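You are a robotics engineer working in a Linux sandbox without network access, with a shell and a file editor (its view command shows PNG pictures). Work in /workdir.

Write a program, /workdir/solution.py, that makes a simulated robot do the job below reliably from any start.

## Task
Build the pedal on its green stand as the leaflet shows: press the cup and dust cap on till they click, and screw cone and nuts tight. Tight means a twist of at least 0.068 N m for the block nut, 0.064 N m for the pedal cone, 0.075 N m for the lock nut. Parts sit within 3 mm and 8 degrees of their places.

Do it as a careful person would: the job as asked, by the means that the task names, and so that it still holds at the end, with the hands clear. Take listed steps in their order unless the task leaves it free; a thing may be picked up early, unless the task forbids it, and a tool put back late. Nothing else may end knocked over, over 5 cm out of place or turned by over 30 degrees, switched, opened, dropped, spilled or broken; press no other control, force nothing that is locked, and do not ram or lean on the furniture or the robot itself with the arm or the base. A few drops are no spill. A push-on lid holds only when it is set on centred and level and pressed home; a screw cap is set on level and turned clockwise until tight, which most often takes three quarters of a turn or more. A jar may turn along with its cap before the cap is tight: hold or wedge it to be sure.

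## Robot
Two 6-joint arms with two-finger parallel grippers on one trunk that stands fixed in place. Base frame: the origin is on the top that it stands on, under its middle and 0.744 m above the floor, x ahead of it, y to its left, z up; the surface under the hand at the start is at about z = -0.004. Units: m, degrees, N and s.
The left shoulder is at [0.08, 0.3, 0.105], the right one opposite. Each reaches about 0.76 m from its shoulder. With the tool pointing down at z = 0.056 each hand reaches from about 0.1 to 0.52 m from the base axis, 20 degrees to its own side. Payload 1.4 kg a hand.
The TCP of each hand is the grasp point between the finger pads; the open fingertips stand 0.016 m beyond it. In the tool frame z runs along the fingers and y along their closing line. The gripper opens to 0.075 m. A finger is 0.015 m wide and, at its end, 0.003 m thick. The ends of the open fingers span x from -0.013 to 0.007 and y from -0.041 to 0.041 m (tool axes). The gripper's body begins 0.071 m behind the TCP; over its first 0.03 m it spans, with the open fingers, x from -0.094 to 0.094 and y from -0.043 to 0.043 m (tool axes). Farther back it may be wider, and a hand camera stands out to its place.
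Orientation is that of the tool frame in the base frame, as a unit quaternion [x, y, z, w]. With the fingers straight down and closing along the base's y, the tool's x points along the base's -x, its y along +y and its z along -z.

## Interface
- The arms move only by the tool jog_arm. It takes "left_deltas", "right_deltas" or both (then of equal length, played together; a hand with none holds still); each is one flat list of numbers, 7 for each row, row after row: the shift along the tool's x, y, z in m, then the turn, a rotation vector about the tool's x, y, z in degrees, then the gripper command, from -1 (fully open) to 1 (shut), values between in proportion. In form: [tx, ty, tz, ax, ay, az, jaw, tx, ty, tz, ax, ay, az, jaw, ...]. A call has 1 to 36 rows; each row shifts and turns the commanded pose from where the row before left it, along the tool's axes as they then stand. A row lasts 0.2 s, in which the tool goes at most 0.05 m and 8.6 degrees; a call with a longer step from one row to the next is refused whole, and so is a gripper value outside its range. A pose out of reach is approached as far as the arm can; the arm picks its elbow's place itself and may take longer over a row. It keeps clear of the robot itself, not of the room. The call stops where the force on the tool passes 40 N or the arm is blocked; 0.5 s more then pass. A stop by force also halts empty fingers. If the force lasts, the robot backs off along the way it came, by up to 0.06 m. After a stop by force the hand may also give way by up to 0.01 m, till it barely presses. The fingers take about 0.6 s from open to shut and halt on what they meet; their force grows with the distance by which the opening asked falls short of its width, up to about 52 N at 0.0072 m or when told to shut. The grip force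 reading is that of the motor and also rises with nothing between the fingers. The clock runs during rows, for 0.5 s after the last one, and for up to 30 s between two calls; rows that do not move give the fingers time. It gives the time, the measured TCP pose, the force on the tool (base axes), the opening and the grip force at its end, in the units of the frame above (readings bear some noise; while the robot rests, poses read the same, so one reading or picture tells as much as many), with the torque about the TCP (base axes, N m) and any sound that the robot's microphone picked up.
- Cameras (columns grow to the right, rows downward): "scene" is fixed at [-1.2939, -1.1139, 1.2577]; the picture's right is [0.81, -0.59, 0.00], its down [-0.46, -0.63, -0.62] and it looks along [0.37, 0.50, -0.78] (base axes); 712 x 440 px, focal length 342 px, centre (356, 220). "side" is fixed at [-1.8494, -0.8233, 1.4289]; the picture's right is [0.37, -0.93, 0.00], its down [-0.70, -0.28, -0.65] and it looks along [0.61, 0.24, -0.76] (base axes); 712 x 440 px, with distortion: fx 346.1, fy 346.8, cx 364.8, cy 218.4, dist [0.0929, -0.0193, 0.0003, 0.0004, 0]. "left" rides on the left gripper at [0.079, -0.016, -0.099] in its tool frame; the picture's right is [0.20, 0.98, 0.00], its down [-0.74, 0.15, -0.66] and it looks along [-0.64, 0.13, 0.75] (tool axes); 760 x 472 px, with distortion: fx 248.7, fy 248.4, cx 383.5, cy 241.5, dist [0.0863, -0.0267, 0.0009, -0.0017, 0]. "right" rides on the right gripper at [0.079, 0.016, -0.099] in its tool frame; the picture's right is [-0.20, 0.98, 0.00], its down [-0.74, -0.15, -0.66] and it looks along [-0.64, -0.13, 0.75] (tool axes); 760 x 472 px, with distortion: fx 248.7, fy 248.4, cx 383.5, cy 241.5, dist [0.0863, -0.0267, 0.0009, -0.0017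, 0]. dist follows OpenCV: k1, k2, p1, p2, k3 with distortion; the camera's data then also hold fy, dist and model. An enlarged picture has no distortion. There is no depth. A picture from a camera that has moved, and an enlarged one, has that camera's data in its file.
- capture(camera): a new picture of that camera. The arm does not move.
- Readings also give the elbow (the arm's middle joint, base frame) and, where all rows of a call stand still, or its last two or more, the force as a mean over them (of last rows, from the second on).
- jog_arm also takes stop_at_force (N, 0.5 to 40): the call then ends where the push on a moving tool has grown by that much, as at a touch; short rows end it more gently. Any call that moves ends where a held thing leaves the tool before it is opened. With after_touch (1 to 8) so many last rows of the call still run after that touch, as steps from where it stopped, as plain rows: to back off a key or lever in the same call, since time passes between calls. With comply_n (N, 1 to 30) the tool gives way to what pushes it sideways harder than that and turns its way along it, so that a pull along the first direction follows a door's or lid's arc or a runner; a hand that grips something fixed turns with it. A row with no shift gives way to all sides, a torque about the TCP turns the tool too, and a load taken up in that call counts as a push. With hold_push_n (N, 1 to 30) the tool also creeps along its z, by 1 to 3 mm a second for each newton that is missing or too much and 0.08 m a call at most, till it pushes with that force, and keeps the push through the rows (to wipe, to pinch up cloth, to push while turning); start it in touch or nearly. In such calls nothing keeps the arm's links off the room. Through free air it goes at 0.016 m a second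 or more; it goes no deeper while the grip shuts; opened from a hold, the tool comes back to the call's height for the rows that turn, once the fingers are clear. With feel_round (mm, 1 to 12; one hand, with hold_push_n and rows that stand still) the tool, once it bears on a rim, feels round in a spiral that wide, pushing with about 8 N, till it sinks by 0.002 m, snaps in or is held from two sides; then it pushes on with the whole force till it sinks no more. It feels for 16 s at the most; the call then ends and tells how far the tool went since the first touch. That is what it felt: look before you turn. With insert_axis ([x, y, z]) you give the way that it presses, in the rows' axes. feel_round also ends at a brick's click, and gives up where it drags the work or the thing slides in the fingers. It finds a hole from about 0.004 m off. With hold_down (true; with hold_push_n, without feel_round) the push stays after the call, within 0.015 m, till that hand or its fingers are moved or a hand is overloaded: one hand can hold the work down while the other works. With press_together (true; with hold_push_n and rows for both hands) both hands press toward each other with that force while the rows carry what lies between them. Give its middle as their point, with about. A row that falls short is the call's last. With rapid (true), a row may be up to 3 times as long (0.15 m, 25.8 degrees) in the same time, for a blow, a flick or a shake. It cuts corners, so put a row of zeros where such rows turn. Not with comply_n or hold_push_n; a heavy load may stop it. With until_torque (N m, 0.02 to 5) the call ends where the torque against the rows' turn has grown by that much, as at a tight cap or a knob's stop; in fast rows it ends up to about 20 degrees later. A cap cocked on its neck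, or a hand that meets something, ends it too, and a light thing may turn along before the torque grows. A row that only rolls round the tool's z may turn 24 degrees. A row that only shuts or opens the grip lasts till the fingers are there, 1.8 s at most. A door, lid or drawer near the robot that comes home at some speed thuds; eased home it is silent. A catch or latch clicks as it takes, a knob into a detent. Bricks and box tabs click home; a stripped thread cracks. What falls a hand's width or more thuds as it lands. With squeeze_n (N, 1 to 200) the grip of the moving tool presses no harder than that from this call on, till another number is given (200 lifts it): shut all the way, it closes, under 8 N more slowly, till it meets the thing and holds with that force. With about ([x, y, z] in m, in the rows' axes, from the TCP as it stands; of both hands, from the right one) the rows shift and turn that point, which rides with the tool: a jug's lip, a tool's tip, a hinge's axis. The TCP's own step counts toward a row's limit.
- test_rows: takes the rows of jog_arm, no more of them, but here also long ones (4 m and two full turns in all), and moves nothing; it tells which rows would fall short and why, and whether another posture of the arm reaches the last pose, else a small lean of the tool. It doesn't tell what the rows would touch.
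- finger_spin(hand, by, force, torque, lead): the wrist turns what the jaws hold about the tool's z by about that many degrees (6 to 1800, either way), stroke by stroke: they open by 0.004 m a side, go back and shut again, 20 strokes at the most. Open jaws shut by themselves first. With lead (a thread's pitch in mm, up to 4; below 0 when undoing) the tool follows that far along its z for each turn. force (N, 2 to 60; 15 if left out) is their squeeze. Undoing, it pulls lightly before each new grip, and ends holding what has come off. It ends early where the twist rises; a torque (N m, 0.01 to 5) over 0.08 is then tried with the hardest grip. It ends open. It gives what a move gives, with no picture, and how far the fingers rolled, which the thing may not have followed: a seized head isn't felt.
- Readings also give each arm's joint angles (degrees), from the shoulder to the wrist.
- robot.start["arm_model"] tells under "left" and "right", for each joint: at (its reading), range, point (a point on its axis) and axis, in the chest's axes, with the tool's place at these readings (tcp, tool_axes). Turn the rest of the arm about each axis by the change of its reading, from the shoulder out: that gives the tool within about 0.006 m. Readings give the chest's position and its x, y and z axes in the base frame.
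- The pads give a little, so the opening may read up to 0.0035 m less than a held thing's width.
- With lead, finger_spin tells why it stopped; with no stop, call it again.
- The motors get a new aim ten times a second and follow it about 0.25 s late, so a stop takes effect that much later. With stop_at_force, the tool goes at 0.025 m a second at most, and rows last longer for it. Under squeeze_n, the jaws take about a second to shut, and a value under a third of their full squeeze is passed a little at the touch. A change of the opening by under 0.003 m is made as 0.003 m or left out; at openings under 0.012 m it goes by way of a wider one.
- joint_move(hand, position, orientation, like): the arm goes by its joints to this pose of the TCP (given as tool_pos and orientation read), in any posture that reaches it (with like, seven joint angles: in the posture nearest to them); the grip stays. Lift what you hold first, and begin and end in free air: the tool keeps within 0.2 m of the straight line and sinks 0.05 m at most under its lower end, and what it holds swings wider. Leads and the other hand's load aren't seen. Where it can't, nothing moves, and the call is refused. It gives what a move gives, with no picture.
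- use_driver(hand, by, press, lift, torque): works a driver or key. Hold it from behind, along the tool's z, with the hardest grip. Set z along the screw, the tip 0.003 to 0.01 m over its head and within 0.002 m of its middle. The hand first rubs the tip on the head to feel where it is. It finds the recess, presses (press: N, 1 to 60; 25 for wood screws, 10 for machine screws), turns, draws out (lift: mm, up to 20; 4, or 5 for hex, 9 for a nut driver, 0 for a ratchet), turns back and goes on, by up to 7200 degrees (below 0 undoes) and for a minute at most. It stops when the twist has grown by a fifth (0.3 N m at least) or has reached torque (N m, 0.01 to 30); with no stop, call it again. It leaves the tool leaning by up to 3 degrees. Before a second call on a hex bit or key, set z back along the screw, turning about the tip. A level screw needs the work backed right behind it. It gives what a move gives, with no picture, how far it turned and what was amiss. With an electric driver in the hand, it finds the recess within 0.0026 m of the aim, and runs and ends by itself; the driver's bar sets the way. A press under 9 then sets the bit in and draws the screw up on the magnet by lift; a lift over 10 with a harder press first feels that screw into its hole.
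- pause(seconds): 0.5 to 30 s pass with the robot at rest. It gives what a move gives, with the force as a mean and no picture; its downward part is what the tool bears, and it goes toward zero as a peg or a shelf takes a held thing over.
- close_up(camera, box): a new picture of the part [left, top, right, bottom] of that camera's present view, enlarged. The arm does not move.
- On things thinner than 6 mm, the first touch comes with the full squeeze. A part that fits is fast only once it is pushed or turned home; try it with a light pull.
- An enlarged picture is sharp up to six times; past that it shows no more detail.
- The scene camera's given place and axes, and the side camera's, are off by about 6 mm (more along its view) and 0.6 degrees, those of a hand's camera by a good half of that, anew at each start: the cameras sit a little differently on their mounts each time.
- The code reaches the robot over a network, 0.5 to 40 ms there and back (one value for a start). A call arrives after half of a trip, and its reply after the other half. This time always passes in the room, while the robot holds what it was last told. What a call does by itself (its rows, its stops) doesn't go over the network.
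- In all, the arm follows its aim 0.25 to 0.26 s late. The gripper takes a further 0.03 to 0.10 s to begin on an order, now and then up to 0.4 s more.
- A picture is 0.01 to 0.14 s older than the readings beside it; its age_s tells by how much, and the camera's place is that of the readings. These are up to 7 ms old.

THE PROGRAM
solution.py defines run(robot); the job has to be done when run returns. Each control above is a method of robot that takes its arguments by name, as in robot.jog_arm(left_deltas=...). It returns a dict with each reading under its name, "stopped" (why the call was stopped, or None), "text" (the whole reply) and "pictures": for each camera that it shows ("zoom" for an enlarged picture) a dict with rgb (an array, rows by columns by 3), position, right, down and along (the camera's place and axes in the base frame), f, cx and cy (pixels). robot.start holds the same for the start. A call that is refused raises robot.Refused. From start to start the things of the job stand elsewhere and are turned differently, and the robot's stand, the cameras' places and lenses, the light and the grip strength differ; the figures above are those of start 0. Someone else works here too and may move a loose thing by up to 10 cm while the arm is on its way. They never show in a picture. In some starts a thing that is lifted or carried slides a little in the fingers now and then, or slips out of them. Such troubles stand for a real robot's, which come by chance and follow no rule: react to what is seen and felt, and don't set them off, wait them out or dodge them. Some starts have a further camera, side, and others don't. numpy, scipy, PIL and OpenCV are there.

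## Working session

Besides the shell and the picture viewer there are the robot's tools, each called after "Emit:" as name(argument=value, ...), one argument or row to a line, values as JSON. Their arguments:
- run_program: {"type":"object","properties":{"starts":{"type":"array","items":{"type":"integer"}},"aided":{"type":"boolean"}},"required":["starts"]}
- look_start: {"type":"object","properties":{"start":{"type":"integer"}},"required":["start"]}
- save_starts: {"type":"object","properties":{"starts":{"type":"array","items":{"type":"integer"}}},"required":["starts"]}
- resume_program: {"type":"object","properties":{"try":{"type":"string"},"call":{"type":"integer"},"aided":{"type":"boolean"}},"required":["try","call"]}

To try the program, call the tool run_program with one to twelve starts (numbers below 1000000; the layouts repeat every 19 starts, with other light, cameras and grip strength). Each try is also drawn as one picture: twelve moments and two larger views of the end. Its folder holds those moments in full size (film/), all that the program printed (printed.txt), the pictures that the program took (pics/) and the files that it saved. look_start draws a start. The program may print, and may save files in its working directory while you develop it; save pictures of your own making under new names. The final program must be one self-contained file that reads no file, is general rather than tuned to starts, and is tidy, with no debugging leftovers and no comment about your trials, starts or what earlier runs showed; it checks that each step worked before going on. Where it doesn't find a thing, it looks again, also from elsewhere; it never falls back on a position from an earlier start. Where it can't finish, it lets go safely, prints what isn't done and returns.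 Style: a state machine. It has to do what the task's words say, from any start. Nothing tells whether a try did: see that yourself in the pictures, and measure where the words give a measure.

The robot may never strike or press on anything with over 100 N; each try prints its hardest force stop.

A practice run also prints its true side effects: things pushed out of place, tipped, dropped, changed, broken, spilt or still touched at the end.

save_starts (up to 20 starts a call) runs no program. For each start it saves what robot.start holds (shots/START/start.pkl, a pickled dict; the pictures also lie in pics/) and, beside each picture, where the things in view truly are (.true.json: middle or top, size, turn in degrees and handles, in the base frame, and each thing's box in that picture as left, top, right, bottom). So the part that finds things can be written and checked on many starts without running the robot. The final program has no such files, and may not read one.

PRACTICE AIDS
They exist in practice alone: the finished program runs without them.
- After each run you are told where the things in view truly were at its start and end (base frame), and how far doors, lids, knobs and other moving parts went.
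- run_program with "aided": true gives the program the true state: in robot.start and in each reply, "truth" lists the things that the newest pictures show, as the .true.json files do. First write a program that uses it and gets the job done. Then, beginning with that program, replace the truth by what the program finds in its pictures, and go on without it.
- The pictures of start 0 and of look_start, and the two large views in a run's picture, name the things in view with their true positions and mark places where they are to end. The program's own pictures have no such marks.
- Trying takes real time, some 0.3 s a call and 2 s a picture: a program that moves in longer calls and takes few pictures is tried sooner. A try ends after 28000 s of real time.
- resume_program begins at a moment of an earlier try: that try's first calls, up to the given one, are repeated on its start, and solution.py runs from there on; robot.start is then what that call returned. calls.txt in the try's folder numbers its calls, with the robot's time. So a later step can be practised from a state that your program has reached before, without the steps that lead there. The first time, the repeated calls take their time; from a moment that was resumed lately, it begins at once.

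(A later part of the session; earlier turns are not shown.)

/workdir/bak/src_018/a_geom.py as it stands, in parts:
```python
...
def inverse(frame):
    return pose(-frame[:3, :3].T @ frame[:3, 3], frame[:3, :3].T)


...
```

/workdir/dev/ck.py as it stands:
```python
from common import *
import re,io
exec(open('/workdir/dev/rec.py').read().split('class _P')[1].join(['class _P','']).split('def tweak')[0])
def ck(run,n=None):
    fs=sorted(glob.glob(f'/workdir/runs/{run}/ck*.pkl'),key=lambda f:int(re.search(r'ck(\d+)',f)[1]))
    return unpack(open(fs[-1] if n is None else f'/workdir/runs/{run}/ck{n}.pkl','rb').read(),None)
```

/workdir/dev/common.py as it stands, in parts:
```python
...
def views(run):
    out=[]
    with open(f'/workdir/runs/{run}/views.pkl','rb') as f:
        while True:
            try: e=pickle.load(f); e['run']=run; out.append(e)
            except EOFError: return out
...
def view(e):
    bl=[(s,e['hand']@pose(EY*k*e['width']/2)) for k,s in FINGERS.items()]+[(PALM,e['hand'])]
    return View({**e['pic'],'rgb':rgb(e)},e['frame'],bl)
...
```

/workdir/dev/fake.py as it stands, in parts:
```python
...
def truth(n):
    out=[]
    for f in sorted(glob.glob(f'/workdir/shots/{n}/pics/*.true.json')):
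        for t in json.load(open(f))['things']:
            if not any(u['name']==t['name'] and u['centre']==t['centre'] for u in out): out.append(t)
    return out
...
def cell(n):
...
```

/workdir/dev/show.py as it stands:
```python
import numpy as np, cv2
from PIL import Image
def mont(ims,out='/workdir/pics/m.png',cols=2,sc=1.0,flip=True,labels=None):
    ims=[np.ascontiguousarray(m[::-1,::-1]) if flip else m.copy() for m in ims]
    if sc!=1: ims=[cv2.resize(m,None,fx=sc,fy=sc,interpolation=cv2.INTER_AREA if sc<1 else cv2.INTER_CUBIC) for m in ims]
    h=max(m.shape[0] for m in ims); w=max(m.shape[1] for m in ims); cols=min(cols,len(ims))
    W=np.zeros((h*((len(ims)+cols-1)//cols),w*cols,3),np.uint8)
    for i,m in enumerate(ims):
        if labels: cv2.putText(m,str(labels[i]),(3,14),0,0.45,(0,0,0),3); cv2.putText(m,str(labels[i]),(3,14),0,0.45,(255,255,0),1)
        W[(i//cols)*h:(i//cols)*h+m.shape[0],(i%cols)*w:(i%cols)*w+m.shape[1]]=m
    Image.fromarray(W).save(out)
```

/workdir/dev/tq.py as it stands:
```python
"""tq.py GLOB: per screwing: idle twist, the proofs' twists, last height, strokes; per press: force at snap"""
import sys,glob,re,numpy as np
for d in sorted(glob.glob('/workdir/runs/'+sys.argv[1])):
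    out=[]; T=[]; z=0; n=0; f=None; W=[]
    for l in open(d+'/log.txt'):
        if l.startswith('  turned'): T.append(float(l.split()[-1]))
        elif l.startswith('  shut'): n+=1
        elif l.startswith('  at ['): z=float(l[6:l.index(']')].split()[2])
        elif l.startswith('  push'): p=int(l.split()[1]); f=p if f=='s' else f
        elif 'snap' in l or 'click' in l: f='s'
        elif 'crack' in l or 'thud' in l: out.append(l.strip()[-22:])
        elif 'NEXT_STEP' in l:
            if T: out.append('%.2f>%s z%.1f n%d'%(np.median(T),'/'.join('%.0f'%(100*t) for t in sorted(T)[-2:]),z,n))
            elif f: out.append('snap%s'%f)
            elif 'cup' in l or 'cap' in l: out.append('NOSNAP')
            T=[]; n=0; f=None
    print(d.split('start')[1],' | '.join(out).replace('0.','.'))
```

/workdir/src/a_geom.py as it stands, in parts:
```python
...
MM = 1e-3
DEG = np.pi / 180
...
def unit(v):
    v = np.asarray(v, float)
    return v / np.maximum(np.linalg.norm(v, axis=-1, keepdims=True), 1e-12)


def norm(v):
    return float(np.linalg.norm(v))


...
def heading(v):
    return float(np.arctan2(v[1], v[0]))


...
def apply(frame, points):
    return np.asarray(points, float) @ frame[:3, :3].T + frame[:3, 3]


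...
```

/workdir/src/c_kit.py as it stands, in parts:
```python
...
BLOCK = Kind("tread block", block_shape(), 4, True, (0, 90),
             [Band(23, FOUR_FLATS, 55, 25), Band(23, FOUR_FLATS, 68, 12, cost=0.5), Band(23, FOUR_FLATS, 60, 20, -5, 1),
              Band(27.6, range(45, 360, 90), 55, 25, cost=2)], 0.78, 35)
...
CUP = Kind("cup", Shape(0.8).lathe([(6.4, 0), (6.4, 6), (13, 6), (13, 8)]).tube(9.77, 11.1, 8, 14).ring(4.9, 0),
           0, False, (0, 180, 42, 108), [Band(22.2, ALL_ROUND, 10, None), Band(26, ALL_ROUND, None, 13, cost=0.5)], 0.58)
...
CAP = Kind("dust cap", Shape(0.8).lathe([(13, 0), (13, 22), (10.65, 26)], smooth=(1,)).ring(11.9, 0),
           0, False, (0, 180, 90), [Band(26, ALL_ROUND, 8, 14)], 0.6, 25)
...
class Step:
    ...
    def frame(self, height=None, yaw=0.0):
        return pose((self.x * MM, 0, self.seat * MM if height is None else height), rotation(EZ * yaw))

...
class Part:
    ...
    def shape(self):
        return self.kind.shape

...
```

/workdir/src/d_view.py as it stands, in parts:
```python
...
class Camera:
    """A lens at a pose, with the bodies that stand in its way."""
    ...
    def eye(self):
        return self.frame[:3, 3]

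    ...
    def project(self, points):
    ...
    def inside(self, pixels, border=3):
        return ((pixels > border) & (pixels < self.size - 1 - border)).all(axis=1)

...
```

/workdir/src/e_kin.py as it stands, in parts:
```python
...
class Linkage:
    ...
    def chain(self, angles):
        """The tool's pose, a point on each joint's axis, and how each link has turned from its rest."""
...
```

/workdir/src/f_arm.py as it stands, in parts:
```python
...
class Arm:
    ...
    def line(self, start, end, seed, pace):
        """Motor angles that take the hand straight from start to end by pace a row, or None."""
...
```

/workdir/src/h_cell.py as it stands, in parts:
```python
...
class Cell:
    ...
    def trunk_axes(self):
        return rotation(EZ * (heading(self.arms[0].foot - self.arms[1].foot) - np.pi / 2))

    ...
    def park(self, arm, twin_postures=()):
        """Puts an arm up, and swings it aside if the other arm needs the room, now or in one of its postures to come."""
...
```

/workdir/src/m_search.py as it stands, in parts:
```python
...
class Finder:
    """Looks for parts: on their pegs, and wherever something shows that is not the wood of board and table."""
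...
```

Emit:
save_starts(
  starts=[65,84,103,122,50,69,88,107,93,112,131,150],
)

```text
shots/65: start.pkl, pics/000_scene.true.json, pics/000_right.true.json, pics/000_left.true.json, pics/000_side.true.json
shots/84: start.pkl, pics/000_scene.true.json, pics/000_right.true.json, pics/000_left.true.json, pics/000_side.true.json
shots/103: start.pkl, pics/000_scene.true.json, pics/000_right.true.json, pics/000_left.true.json, pics/000_side.true.json
shots/122: start.pkl, pics/000_scene.true.json, pics/000_right.true.json, pics/000_left.true.json, pics/000_side.true.json
shots/50: start.pkl, pics/000_scene.true.json, pics/000_right.true.json, pics/000_left.true.json, pics/000_side.true.json
shots/69: start.pkl, pics/000_scene.true.json, pics/000_right.true.json, pics/000_left.true.json, pics/000_side.true.json
shots/88: start.pkl, pics/000_scene.true.json, pics/000_right.true.json, pics/000_left.true.json, pics/000_side.true.json
shots/107: start.pkl, pics/000_scene.true.json, pics/000_right.true.json, pics/000_left.true.json, pics/000_side.true.json
shots/93: start.pkl, pics/000_scene.true.json, pics/000_right.true.json, pics/000_left.true.json, pics/000_side.true.json
start 112: the simulator could not run this start; take another
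start 131: the simulator could not run this start; take another
start 150: the simulator could not run this start; take another
```

```bash
cd /workdir/dev; export PYTHONPATH=.:$PYTHONPATH; cat > far.py <<'E'
from fake import *
for n in map(int,sys.argv[1:]):
    try: c=cell(n)
    except KeyError as e: print(n,'no',e); continue
    lf=c.backdrop[0][1]
    print(n,'L%d'%(n%19),'feet',[(a.foot/MM).round().tolist() for a in c.arms],'trunk %.0f'%(heading(c.trunk_axes[:,0])/DEG),'leaf',(lf[:2,3]/MM).round(),round(heading(lf[:3,0])/DEG))
    print('    ',' '.join('%s%s:%d'%(p.kind.name.split()[-1][:4],'(%d,%d,t%d)'%(*apply(p.frame,p.shape.middle)[:2]/MM,np.arccos(np.clip(p.frame[2,2],-1,1))/DEG) if p.kind in(BLOCK,CUP,CAP) else '',min(norm((apply(p.frame,p.shape.middle)-a.foot)[:2]) for a in c.arms)/MM) for p in c.parts))
E
python3 far.py 8 27 46 65 84 103 122 31 50 69 88 107 55 93 21 23 89; python3 - <<'E'
from fake import *
c=cell(8); a=c.arms[0]
print(a.told.limits/DEG); q=np.array([0,0,90,0,90,0])*DEG; t,p,T=a.told.chain(q); print(p/MM,t); print(np.einsum("ijk,ik->ij",T[:6],a.told.axes))
E
```

```text
8 L8 feet [[352.0, -311.0, 59.0], [477.0, 276.0, 59.0]] trunk 168 leaf [-54. 243.] -1
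     barr:590 bloc(-183,3,t0):620 bloc(-326,-48,t90):727 plat:568 nut:639 nut:659 cup(109,50,t0):430 cage:380 cone:334 wash:363 nut:326 cap(304,52,t0):281
27 L8 feet [[352.0, -311.0, 56.0], [477.0, 276.0, 56.0]] trunk 168 leaf [-54. 243.] -1
     barr:590 bloc(-183,3,t0):620 bloc(-326,-48,t90):727 plat:568 nut:639 nut:659 cup(109,50,t0):430 cage:381 cone:334 wash:363 nut:326 cap(304,52,t0):281
46 L8 feet [[352.0, -311.0, 56.0], [477.0, 276.0, 56.0]] trunk 168 leaf [-54. 243.] -1
     barr:590 bloc(-183,3,t0):620 bloc(-326,-48,t90):727 plat:568 nut:639 nut:659 cup(109,50,t0):430 cage:380 cone:334 wash:363 nut:326 cap(304,52,t0):281
65 L8 feet [[352.0, -311.0, 59.0], [477.0, 276.0, 59.0]] trunk 168 leaf [-54. 243.] -1
     barr:590 bloc(-183,3,t0):620 bloc(-326,-48,t90):727 plat:568 nut:639 nut:659 cup(109,50,t0):430 cage:380 cone:334 wash:363 nut:326 cap(304,52,t0):281
84 L8 feet [[352.0, -311.0, 52.0], [477.0, 276.0, 52.0]] trunk 168 leaf [-54. 243.] -1
     barr:590 bloc(-183,3,t0):620 bloc(-326,-48,t90):727 plat:568 nut:639 nut:659 cup(109,50,t0):430 cage:380 cone:334 wash:363 nut:326 cap(304,52,t0):281
103 L8 feet [[352.0, -311.0, 54.0], [477.0, 276.0, 54.0]] trunk 168 leaf [-54. 243.] -1
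     barr:590 bloc(-183,3,t0):620 bloc(-326,-48,t90):727 plat:568 nut:639 nut:659 cup(109,50,t0):430 cage:380 cone:334 wash:363 nut:326 cap(304,52,t0):281
122 L8 feet [[352.0, -311.0, 57.0], [477.0, 276.0, 57.0]] trunk 168 leaf [-54. 243.] -1
     barr:590 bloc(-183,3,t0):620 bloc(-326,-48,t90):727 plat:568 nut:639 nut:659 cup(109,50,t0):430 cage:381 cone:334 wash:363 nut:326 cap(230,-40,t0):297
31 L12 feet [[434.0, -343.0, 54.0], [402.0, 257.0, 54.0]] trunk -177 leaf [ 63. 266.] 12
     barr:556 bloc(-161,-98,t0):642 bloc(-328,-102,t0):798 plat:629 nut:720 nut:699 cup(51,108,t0):380 cage:310 cone:268 wash:416 nut:376 cap(309,-60,t0):307
50 L12 feet [[-227.0, -293.0, 59.0], [372.0, -262.0, 59.0]] trunk 93 leaf [ 65. 259.] 1
     barr:361 bloc(-161,-98,t0):205 bloc(-328,-102,t0):216 plat:260 nut:223 nut:273 cup(51,108,t0):489 cage:371 cone:342 wash:343 nut:300 cap(309,-60,t0):210
69 L12 feet [[433.0, -343.0, 57.0], [402.0, 256.0, 57.0]] trunk -177 leaf [  5. 301.] 0
     barr:556 bloc(-161,-98,t0):642 bloc(-328,-102,t0):798 plat:628 nut:720 nut:699 cup(51,108,t0):380 cage:310 cone:268 wash:416 nut:376 cap(309,-60,t0):307
88 L12 feet [[-227.0, -293.0, 59.0], [372.0, -262.0, 59.0]] trunk 93 leaf [ 65. 259.] 1
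     barr:360 bloc(-161,-98,t0):205 bloc(-328,-102,t0):215 plat:259 nut:223 nut:273 cup(51,108,t0):488 cage:371 cone:342 wash:343 nut:299 cap(309,-60,t0):210
107 L12 feet [[-227.0, -293.0, 61.0], [372.0, -262.0, 61.0]] trunk 93 leaf [ 65. 259.] 1
     barr:361 bloc(-161,-98,t0):205 bloc(-328,-102,t0):216 plat:259 nut:223 nut:273 cup(51,108,t0):489 cage:371 cone:342 wash:343 nut:300 cap(309,-60,t0):210
55 L17 feet [[354.0, -327.0, 54.0], [458.0, 264.0, 54.0]] trunk 170 leaf [160. 211.] 58
     barr:601 bloc(-152,-13,t90):595 bloc(-313,-18,t0):734 plat:577 nut:646 nut:668 cup(49,91,t26):442 cage:358 cone:312 wash:376 nut:340 cap(230,-40,t0):312
93 L17 feet [[-216.0, -258.0, 61.0], [381.0, -311.0, 61.0]] trunk 85 leaf [ 84. 265.] 7
     barr:324 bloc(-130,15,t0):286 bloc(-298,-89,t0):188 plat:223 nut:189 nut:239 cup(14,109,t0):433 cage:417 cone:391 wash:383 nut:343 cap(266,-64,t0):271
21 L2 feet [[32.0, -325.0, 62.0], [498.0, 52.0, 62.0]] trunk 129 leaf [ 25. 287.] 4
     barr:403 bloc(7,-73,t0):253 bloc(-220,97,t0):492 plat:334 nut:372 nut:408 cup(79,73,t0):401 cage:328 cone:268 wash:295 nut:316 cap(304,-98,t0):245
23 L4 feet [[128.0, -330.0, 54.0], [490.0, 149.0, 54.0]] trunk 143 leaf [-84. 277.] -6
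     barr:451 bloc(35,-97,t0):250 bloc(-271,53,t0):553 plat:398 nut:450 nut:481 cup(94,95,t0):398 cage:334 cone:277 wash:290 nut:292 cap(298,-10,t0):249
89 L13 feet [[8.0, -329.0, 54.0], [481.0, 41.0, 54.0]] trunk 128 leaf [-89. 254.] 9
     barr:398 bloc(-174,48,t0):419 bloc(-328,45,t90):503 plat:324 nut:358 nut:396 cup(39,94,t0):424 cage:310 cone:250 wash:306 nut:321 cap(296,-41,t0):201
[[-148.  173.]
 [ -88.  118.]
 [   2.  175.]
 [ -88.   88.]
 [   2.  178.]
 [-118.  118.]]
[[ 60.1  300.1   64.  ]
 [ 80.1  300.1  104.9 ]
 [ 80.1  300.03 368.88]
 [325.17 300.09 428.89]
 [399.13 300.08 468.34]
 [434.48 300.13 428.84]] [[-0.    0.    1.    0.57]
 [-0.    1.   -0.    0.3 ]
 [-1.   -0.   -0.    0.38]
 [ 0.    0.    0.    1.  ]]
[[ 0.  0. -1.]
 [ 0.  1.  0.]
 [ 0.  1.  0.]
 [ 0.  1.  0.]
 [ 0. -0.  1.]
 [-1.  0.  0.]]
```

```bash
cd /workdir/dev; export PYTHONPATH=.:$PYTHONPATH; cat why2.py; python3 - <<'E'
from fake import *
for n in (8,31,55):
    c=cell(n); print(n,[(p.kind.name,(apply(p.frame,p.shape.middle)/MM).round(),p.frame[:3,2].round(2),round(heading(p.frame[:3,0])/DEG)) for p in c.parts[1:3]], round(heading(c.parts[2].frame[:3,3]-c.arms[0].foot)/DEG))
print([ (t['name'],t['centre'],t['yaw'],t['tilt'],t.get('size')) for t in truth(8) if 'tread' in t['name'] or 'cap' in t['name']])
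E
timeout 500 python3 plans.py 8
```

```text
from ck import *
np.set_printoptions(precision=1,suppress=True,linewidth=170)
j=ck(sys.argv[1],int(sys.argv[2]) if len(sys.argv)>2 else None); c=j.cell; P=j.planner
print('feet',[a.foot/MM for a in c.arms],'leaf',c.backdrop[0][1][:3,3]/MM,heading(c.backdrop[0][1][:3,0])/DEG)
for p in j.candidates():
  print(p.kind.name,apply(p.frame,p.shape.middle)/MM,p.frame[:3,2]); rows=[];nr=0
  for a in c.arms:
   for g in grips(p.kind,P.LEANS+P.ODD_LEANS):
    for v in variants(p.kind,g):
        h=v.hand(p.frame)
        if abs(h[2,1])<.2 and h[2,2]<-np.cos(62*DEG):
            q=a.reach(h)
            if q is None: nr+=1; continue
            b,l=a.hand_bodies(h,g.width+8*MM),a.link_bodies(q); sm=c.small_things([p])
            cl=np.array([clearance(x,y,.05)/MM for x,y in((b[:2],c.floor),(b[2:],c.floor+sm),(b[:2],sm),(b+l,c.furniture),(b,l[:1]))])
            rows.append(((cl-[0,8,.8,12,15]).min(),a.side,'tilt %.0f'%np.degrees(np.arccos(-h[2,2])),(q/DEG).round(),'up',a.reach(shifted(h,.035*EZ),q) is not None,cl))
  print(len(rows),'reachable',nr,'not')
  for r in sorted(rows,key=lambda r:-r[0])[:4]: print(*r[1:])
8 [('tread block', array([-183.,    3.,   40.]), array([0., 0., 1.]), 12), ('tread block', array([-326.,  -48.,   -0.]), array([-0.96,  0.28,  0.  ]), -106)] 159
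31 [('tread block', array([-161.,  -99.,   40.]), array([0., 0., 1.]), 147), ('tread block', array([-328., -102.,   28.]), array([0., 0., 1.]), -117)] 162
55 [('tread block', array([-153.,  -14.,   12.]), array([-0.12, -0.99,  0.  ]), -7), ('tread block', array([-313.,  -19.,   28.]), array([0., 0., 1.]), -22)] 155
[('tread block', [0.649, 0.104, 0.045], -156.0, 0, [0.024, 0.024, 0.08]), ('tread block', [0.778, 0.184, 0.005], 86.0, 90, [0.024, 0.024, 0.08]), ('dust cap', [0.182, -0.046, 0.006], -107.0, 0, [0.026, 0.026, 0.026])]
8 barrel r60(0.9) | block l60(1.7) | block !NOPICK 30s | plate !NOPICK | nut l42(1.2) T:l45/45 | nut !l48(1.6) T:l36/125 21s | cup l35(0.0) P:l28 | cage l35(0.6) | cone l35(0.0) T:l45/120 | washer l35(0.3) | nut l35(0.1) T:l45/120 | cap l35(0.4) P:l28
```

View /workdir/shots/65/pics/000_scene.png

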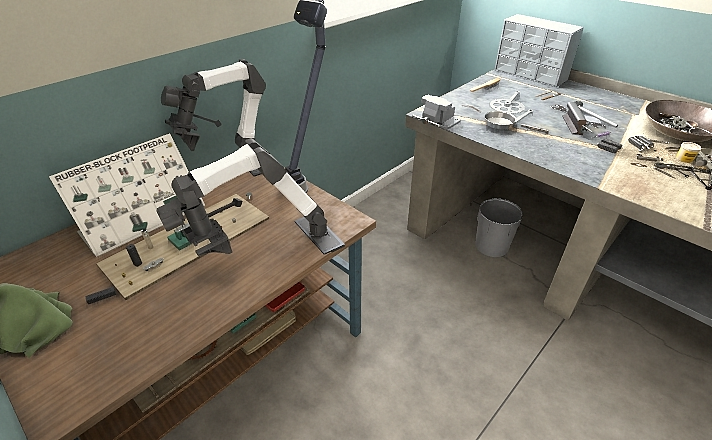

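```bash
cd /workdir/dev; export PYTHONPATH=.:$PYTHONPATH; cat ov.py | head -40; python3 - <<'E'
from common import *
# views in which the twin's camera is in the picture, large
import glob
rows=[]
for d in sorted(glob.glob('/workdir/runs/028*')):
    run=d.split('/')[-1]
    for e in views(run):
        h,w,m,_=e['arms'][e['side']=='left']; p=(h@m)[:3,3]
        cam=Camera({**e['pic'],'rgb':np.zeros((472,760,0))},e['frame'])
        q=apply(inverse(e['frame']),p)
        if q[2]>0 and cam.inside(cam.project(p[None]),70)[0]:
            s=unit(p-cam.eye); rows.append((round(e['pic']['f']/q[2]/1000,2),run,e['n'],(h[:3,:3].T@s).round(1)))
for r in sorted(rows,key=lambda r:-r[0]*(0.3+abs(r[3][1])))[:14]: print(r)
E
```

```text
"""overlay: ov.py run n n [run n ..] [-raw] [-cCOLS] [-sSCALE]"""
from common import *
KINDS={s.kind.name:s.kind for s in STEPS}
def overlay(e,raw=False,hands=True):
    v=view(e); im=v.rgb.copy()
    if '-g' in sys.argv: im=(255*(im/255.)**.5).astype(np.uint8)
    if raw: return im
    im=draw(v,[(STAND,HERE)],im,(0,255,255))
    for name,F,held in e['parts']:
        if F is not None: im=draw(v,[(KINDS[name].shape,F)],im,(255,0,0) if held else (255,0,255))
    if hands:
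        v.blockers=[]
        for hand,w,mount,pts in e['arms']:
            im=draw(v,[(s,hand@pose(EY*k*w/2)) for k,s in FINGERS.items()],im,(255,255,0))
    return im
if __name__=='__main__':
    a=sys.argv[1:]; raw='-raw' in a; cols=2; sc=1; ims=[]
    for x in a:
        if x.startswith('-c'): cols=int(x[2:])
        if x.startswith('-s'): sc=float(x[2:])
    for x in a:
        if x[0]=='-': continue
        if not x.isdigit(): run=x; V={e['n']:e for e in views(x)}; continue
        n=int(x); n=min(k for k in V if k>=n)
        im=np.ascontiguousarray(overlay(V[n],raw)[::-1,::-1]); im=cv2.resize(im,(int(760*sc),int(472*sc)),interpolation=cv2.INTER_AREA); cv2.putText(im,'%s %d %s'%(run.split('start')[-1],n,V[n]['side'][0]),(4,16),0,.55,(255,60,60),2); ims.append(im)
    while len(ims)%cols: ims.append(0*ims[0])
    cv2.imwrite('/workdir/pics/m.png',np.vstack([np.hstack(ims[i:i+cols]) for i in range(0,len(ims),cols)])[:,:,::-1])
(np.float64(1.88), '028_start44', 149, array([ 0.1, -0.5, -0.9]))
(np.float64(2.34), '028_start49', 91, array([ 0.4,  0.1, -0.9]))
(np.float64(2.23), '028_start49', 95, array([ 0.4,  0.1, -0.9]))
(np.float64(2.22), '028_start49', 94, array([ 0.5,  0.1, -0.9]))
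(np.float64(2.2), '028_start49', 93, array([ 0.5,  0.1, -0.9]))
(np.float64(2.19), '028_start49', 92, array([ 0.5,  0.1, -0.9]))
(np.float64(2.08), '028_start49', 90, array([ 0.4,  0.1, -0.9]))
(np.float64(0.54), '028_start89', 3, array([-0.1, -1. ,  0.1]))
(np.float64(0.53), '028_start89', 2, array([ 0.1, -1. , -0. ]))
(np.float64(1.72), '028_start49', 96, array([ 0.3,  0.1, -0.9]))
```

```bash
cd /workdir/dev; export PYTHONPATH=.:$PYTHONPATH; cat > camv.py <<'E'
from common import *
ims=[]
for run,n in (('028_start44',149),('028_start49',91),('028_start89',3),('028_start89',2)):
    e=next(e for e in views(run) if e['n']==n); v=view(e); im=(255*(v.rgb/255.)**.5).astype(np.uint8).copy()
    h,w,m,_=e['arms'][e['side']=='left']
    c=v.project((h@m)[:3,3][None])[0]; k=1 if n>10 else 3
    M=np.array([[k,0,380-k*c[0]],[0,k,236-k*c[1]]]) if k>1 else np.eye(3)[:2]
    im=cv2.warpAffine(im,M,(760,472),flags=cv2.INTER_CUBIC)
    for box,F in ((((-22,22),(-22,50),(-26,-1)),h@m),(((-94,8),(-45,45),(-100,-71)),h)):
        P=np.array(list(itertools.product(*box)))*MM; px=v.project(apply(F,P))*k+M[:,2]
        for i in range(8):
            for b in (1,2,4):
                if not i&b: cv2.line(im,tuple(map(int,px[i])),tuple(map(int,px[i|b])),(255,255,0),1)
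    ims.append(im[::-1,::-1])
cv2.imwrite('/workdir/pics/m.png',cv2.resize(np.vstack([np.hstack(ims[:2]),np.hstack(ims[2:])]),None,fx=.8,fy=.8,interpolation=cv2.INTER_AREA)[:,:,::-1])
E
python3 camv.py
```

```text
(no output)
```

View /workdir/pics/m.png

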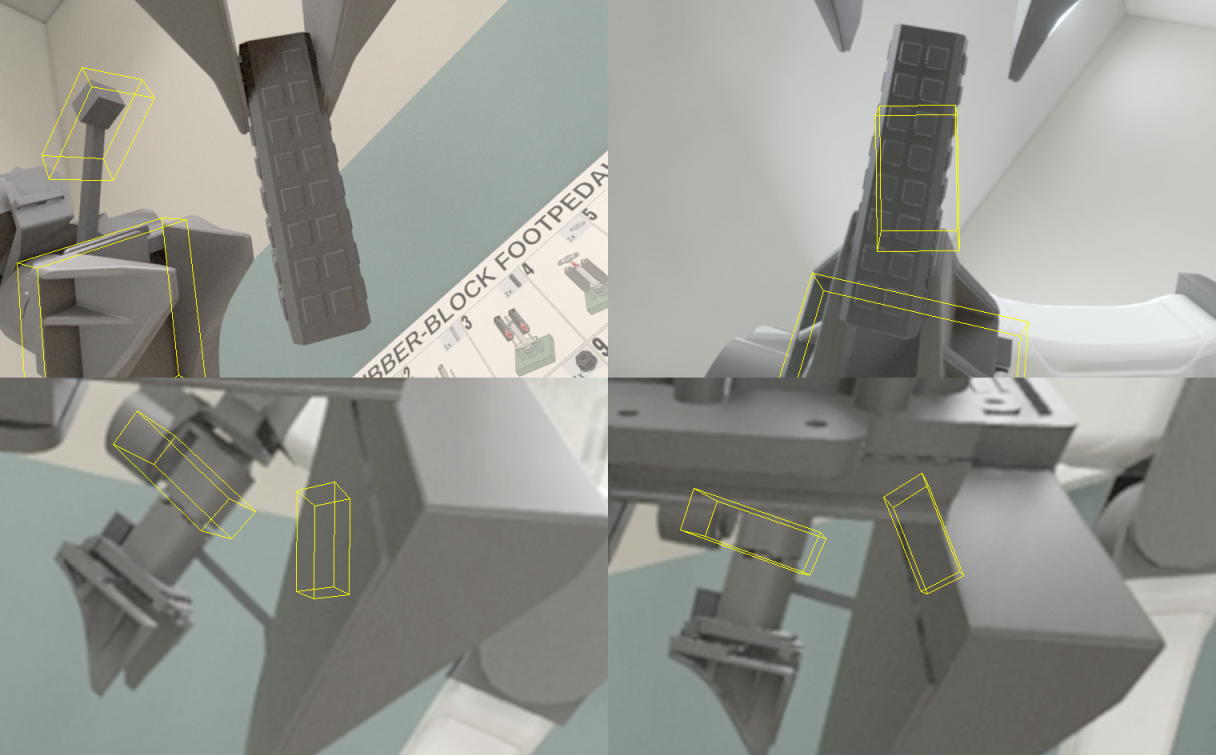

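```bash
cd /workdir; cp -r src bak/src_028b
sed -n '1,200p' src/b_shape.py; grep -n "skew" src/*.py | grep -v "^src/j_plan" | cut -c1-150
```

```text
from a_geom import *


# ---------------------------------------------------------------- shapes

class Shape:
    """A solid made of convex pieces, with the edges by which it is known in a picture. Sizes in mm."""

    def __init__(self, step):
        self.step = step
        self.points = np.zeros((0, 3))
        self.tangents = np.zeros((0, 3))
        self.cones = []
        self.balls = []
        self.ribs = []  # upright rows of points that count as edges only where they are the outermost
        self.pieces = []
        self.hulls = []
        self.corners = np.zeros((0, 3))

    def _edge(self, points, tangents):
        self.points = np.vstack([self.points, points * MM])
        self.tangents = np.vstack([self.tangents, np.broadcast_to(unit(tangents), points.shape)])
        return self

    def _fractions(self, length, least=1):
        count = max(least, round(length / self.step))
        return (np.arange(count) + 0.5) / count

    def line(self, start, end):
        start, end = np.array(start, float), np.array(end, float)
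        return self._edge(start + self._fractions(norm(end - start))[:, None] * (end - start), end - start)

    def ring(self, radius, z, x=0.0, start=0.0, sweep=2 * np.pi):
        angle = start + sweep * self._fractions(sweep * radius, round(2 * sweep))
        c, s = np.cos(angle), np.sin(angle)
        return self._edge(np.c_[x + radius * c, radius * s, z + 0 * c], np.c_[-s, c, 0 * c])

    def solid(self, corners):
        corners = np.array(corners, float) * MM
        self.pieces.append(ConvexHull(corners))
        self.hulls.append(np.unique(self.pieces[-1].equations.round(7), axis=0))
        self.corners = np.vstack([self.corners, corners])
        return self

    def lathe(self, profile, x=0.0, smooth=()):
        """A round body from (radius, z) pairs, bottom up; at the pairs numbered in smooth no edge shows."""
        angle = np.arange(16) * np.pi / 8
        for i, (radius, z) in enumerate(profile):
            if i not in smooth:
                self.ring(radius, z, x)
        for (r0, z0), (r1, z1) in zip(profile, profile[1:]):
            if z1 > z0:
                self.cones.append((x, r0, z0, r1, z1))
                self.solid([(x + r * np.cos(a), r * np.sin(a), z) for r, z in ((r0, z0), (r1, z1)) for a in angle])
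        return self

    def tube(self, inner, outer, low, high):
        self.cones.append((0, outer, low, outer, high))
        for pair in itertools.pairwise(np.linspace(0, 2 * np.pi, 13)):
            self.solid([r * level(angle) + z * EZ for angle in pair for r in (inner + 0.2, outer) for z in (low, high)])
        return self.ring(outer, low).ring(outer, high).ring(inner, high)

    def ball(self, centre, radius):
        self.balls.append((centre, radius))
        return self.solid(centre + radius * unit([n for n in itertools.product((-1, 0, 1), repeat=3) if any(n)]))

    def prism(self, polygon, low, high, upright_edges=True):
        for a, b in zip(polygon, np.roll(polygon, 1, axis=0)):
            self.line((*a, low), (*b, low)).line((*a, high), (*b, high))
            if upright_edges:
                self.line((*a, low), (*a, high))
        return self.solid([(*p, z) for p in polygon for z in (low, high)])

    def edges(self, eye):
        """Points and tangents of the fixed edges and of the round sides' outline as seen from eye."""
        points, tangents = [self.points], [self.tangents]
        for x, r0, z0, r1, z1 in self.cones:
            to_eye = eye / MM - (x, 0, z0)
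            cosine = (r0 + (r1 - r0) * to_eye[2] / (z1 - z0)) / max(norm(to_eye[:2]), 1e-6)
            if abs(cosine) < 1:
                along = self._fractions(np.hypot(r1 - r0, z1 - z0))[:, None]
                for sign in (-1, 1):
                    out = level(heading(to_eye) + sign * np.arccos(cosine))
                    start, end = r0 * out + (x, 0, z0), r1 * out + (x, 0, z1)
                    points.append((start + along * (end - start)) * MM)
                    tangents.append(np.tile(unit(end - start), (len(along), 1)))
        for centre, radius in self.balls:
            axes = upright(eye / MM - centre)
            out = np.array([level(angle) for angle in np.arange(8) * np.pi / 4]) @ axes.T
            points.append((centre + radius * out) * MM)
            tangents.append(np.cross(axes[:, 2], out))
        ribs = sorted(self.ribs, key=lambda rib: wrap(heading(eye / MM - rib[0]) - heading(eye)))
        for rib in ribs[:1] + ribs[-1:]:
            points.append(rib * MM)
            tangents.append(np.tile(EZ, (len(rib), 1)))
        return np.vstack(points), np.vstack(tangents)

    @cached_property
    def box(self):
        return self.corners.min(axis=0), self.corners.max(axis=0)

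    @cached_property
    def middle(self):
        return sum(self.box) / 2

    @cached_property
    def radius(self):
        return float(np.linalg.norm(self.corners - self.middle, axis=1).max())

    @cached_property
    def bevelled(self):
        """The pieces' planes, with further ones that touch their sharp corners."""
        normals = unit([n for n in itertools.product((-1, 0, 1), repeat=3) if 0 < np.count_nonzero(n) < 3])
        return [np.vstack([planes, np.c_[normals, -(normals @ piece.points.T).max(axis=1)]])
                for planes, piece in zip(self.hulls, self.pieces)]

    @cached_property
    def wires(self):
        """Points along all edges of the convex pieces."""
        spacing, points = np.clip(self.radius / 16, 3 * MM, 15 * MM), [self.corners]
        for hull in self.pieces:
            for face, corners in enumerate(hull.simplices):
                for k, neighbour in enumerate(hull.neighbors[face]):
                    if neighbour > face and hull.equations[face, :3] @ hull.equations[neighbour, :3] < 0.999:
                        start, end = hull.points[np.delete(corners, k)]
                        points.append(np.linspace(start, end, int(norm(end - start) / spacing) + 2)[1:-1])
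        points = np.vstack(points)
        return points[np.unique(np.round(2 * points / spacing), axis=0, return_index=True)[1]]

    def hides(self, points, eye, margin):
        """Which of the points this solid, grown by margin, hides from eye."""
        result = np.zeros(len(points), bool)
        sight = eye - points
        nearest = np.clip(((self.middle - points) * sight).sum(axis=1) / (sight ** 2).sum(axis=1), 0, 1)
        passing = np.linalg.norm(points + nearest[:, None] * sight - self.middle, axis=1) < self.radius + margin
        points = points[passing]
        for hull in self.hulls if len(points) else ():
            near = points @ hull[:, :3].T + hull[:, 3] - margin
            rise = hull[:, :3] @ eye + hull[:, 3] - margin - near
            rise[np.abs(rise) < 1e-12] = 1e-12
            crossing = -near / rise
            enter = np.where(rise < 0, crossing, 0.0).max(axis=1, initial=0.0)
            leave = np.where(rise > 0, crossing, 1.0).min(axis=1, initial=1.0)
            result[passing] |= enter < leave
        return result

    def box_gap(self, points):
        return np.linalg.norm(points - np.clip(points, *self.box), axis=-1)

    def gap(self, points, enough):
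        """About the least distance between the points and this solid, or enough if it is more than that."""
        points = points[self.box_gap(points) <= max(enough, 0)]
        for planes in self.bevelled if len(points) else ():
            enough = (points @ planes[:, :3].T + planes[:, 3]).max(axis=1).min(initial=enough)
        return enough


def rectangle(half_x, half_y, x=0.0):
    return np.array([(x + half_x, half_y), (x - half_x, half_y), (x - half_x, -half_y), (x + half_x, -half_y)])


def hexagon(flats):
    return np.array([level(a)[:2] for a in (np.arange(6) + 0.5) * np.pi / 3]) * flats / np.sqrt(3)


def stadium(half_span, radius):
    arc = np.array([level(a)[:2] for a in np.linspace(-np.pi / 2, np.pi / 2, 13)]) * radius + (half_span, 0)
    return np.vstack([arc, -arc])


def hidden(points, eye, bodies, margin):
    """Which of the points the bodies, a list of (shape, pose), hide from eye."""
    result = np.zeros(len(points), bool)
    for shape, frame in bodies:
        back = inverse(frame)
        result |= shape.hides(apply(back, points), apply(back, eye), margin)
    return result


def visible_edges(bodies, eye, blockers=()):
    """Edge points and tangents of the bodies that neither they nor the blockers hide."""
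    points, tangents = [], []
    for shape, frame in bodies:
        p, t = shape.edges(apply(inverse(frame), eye))
        points.append(apply(frame, p))
        tangents.append(t @ frame[:3, :3].T)
    points, tangents = np.vstack(points), np.vstack(tangents)
    for group, margin in ((bodies, -0.08 * MM), (blockers, 0.4 * MM)):
        shown = ~hidden(points, eye, group, margin)
        points, tangents = points[shown], tangents[shown]
    return points, tangents


def clearance(bodies, others, enough):
    """The least distance between two lists of bodies, or enough if it is more than that."""
    for shape, frame in bodies:
        for other, other_frame in others:
            between = inverse(other_frame) @ frame
            if other.box_gap(apply(between, shape.middle)) - shape.radius < max(enough, 0):
                enough = other.gap(apply(between, shape.wires), enough)
src/a_geom.py:52:def skew(v):
src/a_geom.py:100:    result[:3, 3:] = -skew(arm)
src/k_skill.py:58:        part.frame = skewed(part, part.frame, descent.skew)
src/k_skill.py:267:        askew = part.kind.keyed and abs(wrap(heading(part.frame[:3, 0]), np.pi / 2)) > 5.5 * DEG
src/k_skill.py:268:        return part.frame[2, 3] < (part.step.rest + 2.5) * MM and not askew
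src/m_search.py:47:            skew = 0.12 * level(self.cell.random.uniform(0, 2 * np.pi)) - 0.06 * EZ
src/m_search.py:48:            arm = len(rivals) > 1 and self.visit(rivals[0].frame[:3, 3] * (1, 1, 0), skew)
src/m_search.py:169:    def visit(self, spot, skew):
src/m_search.py:170:        """Brings a camera above the spot, and toward skew from it. Gives the arm, or None if none can see the spot."""
src/m_search.py:173:                return 9 * np.linalg.norm(offsets - skew - 0.21 * EZ, axis=1) + 0.2 * np.linalg.norm(postures - arm.angles, axis=1
```

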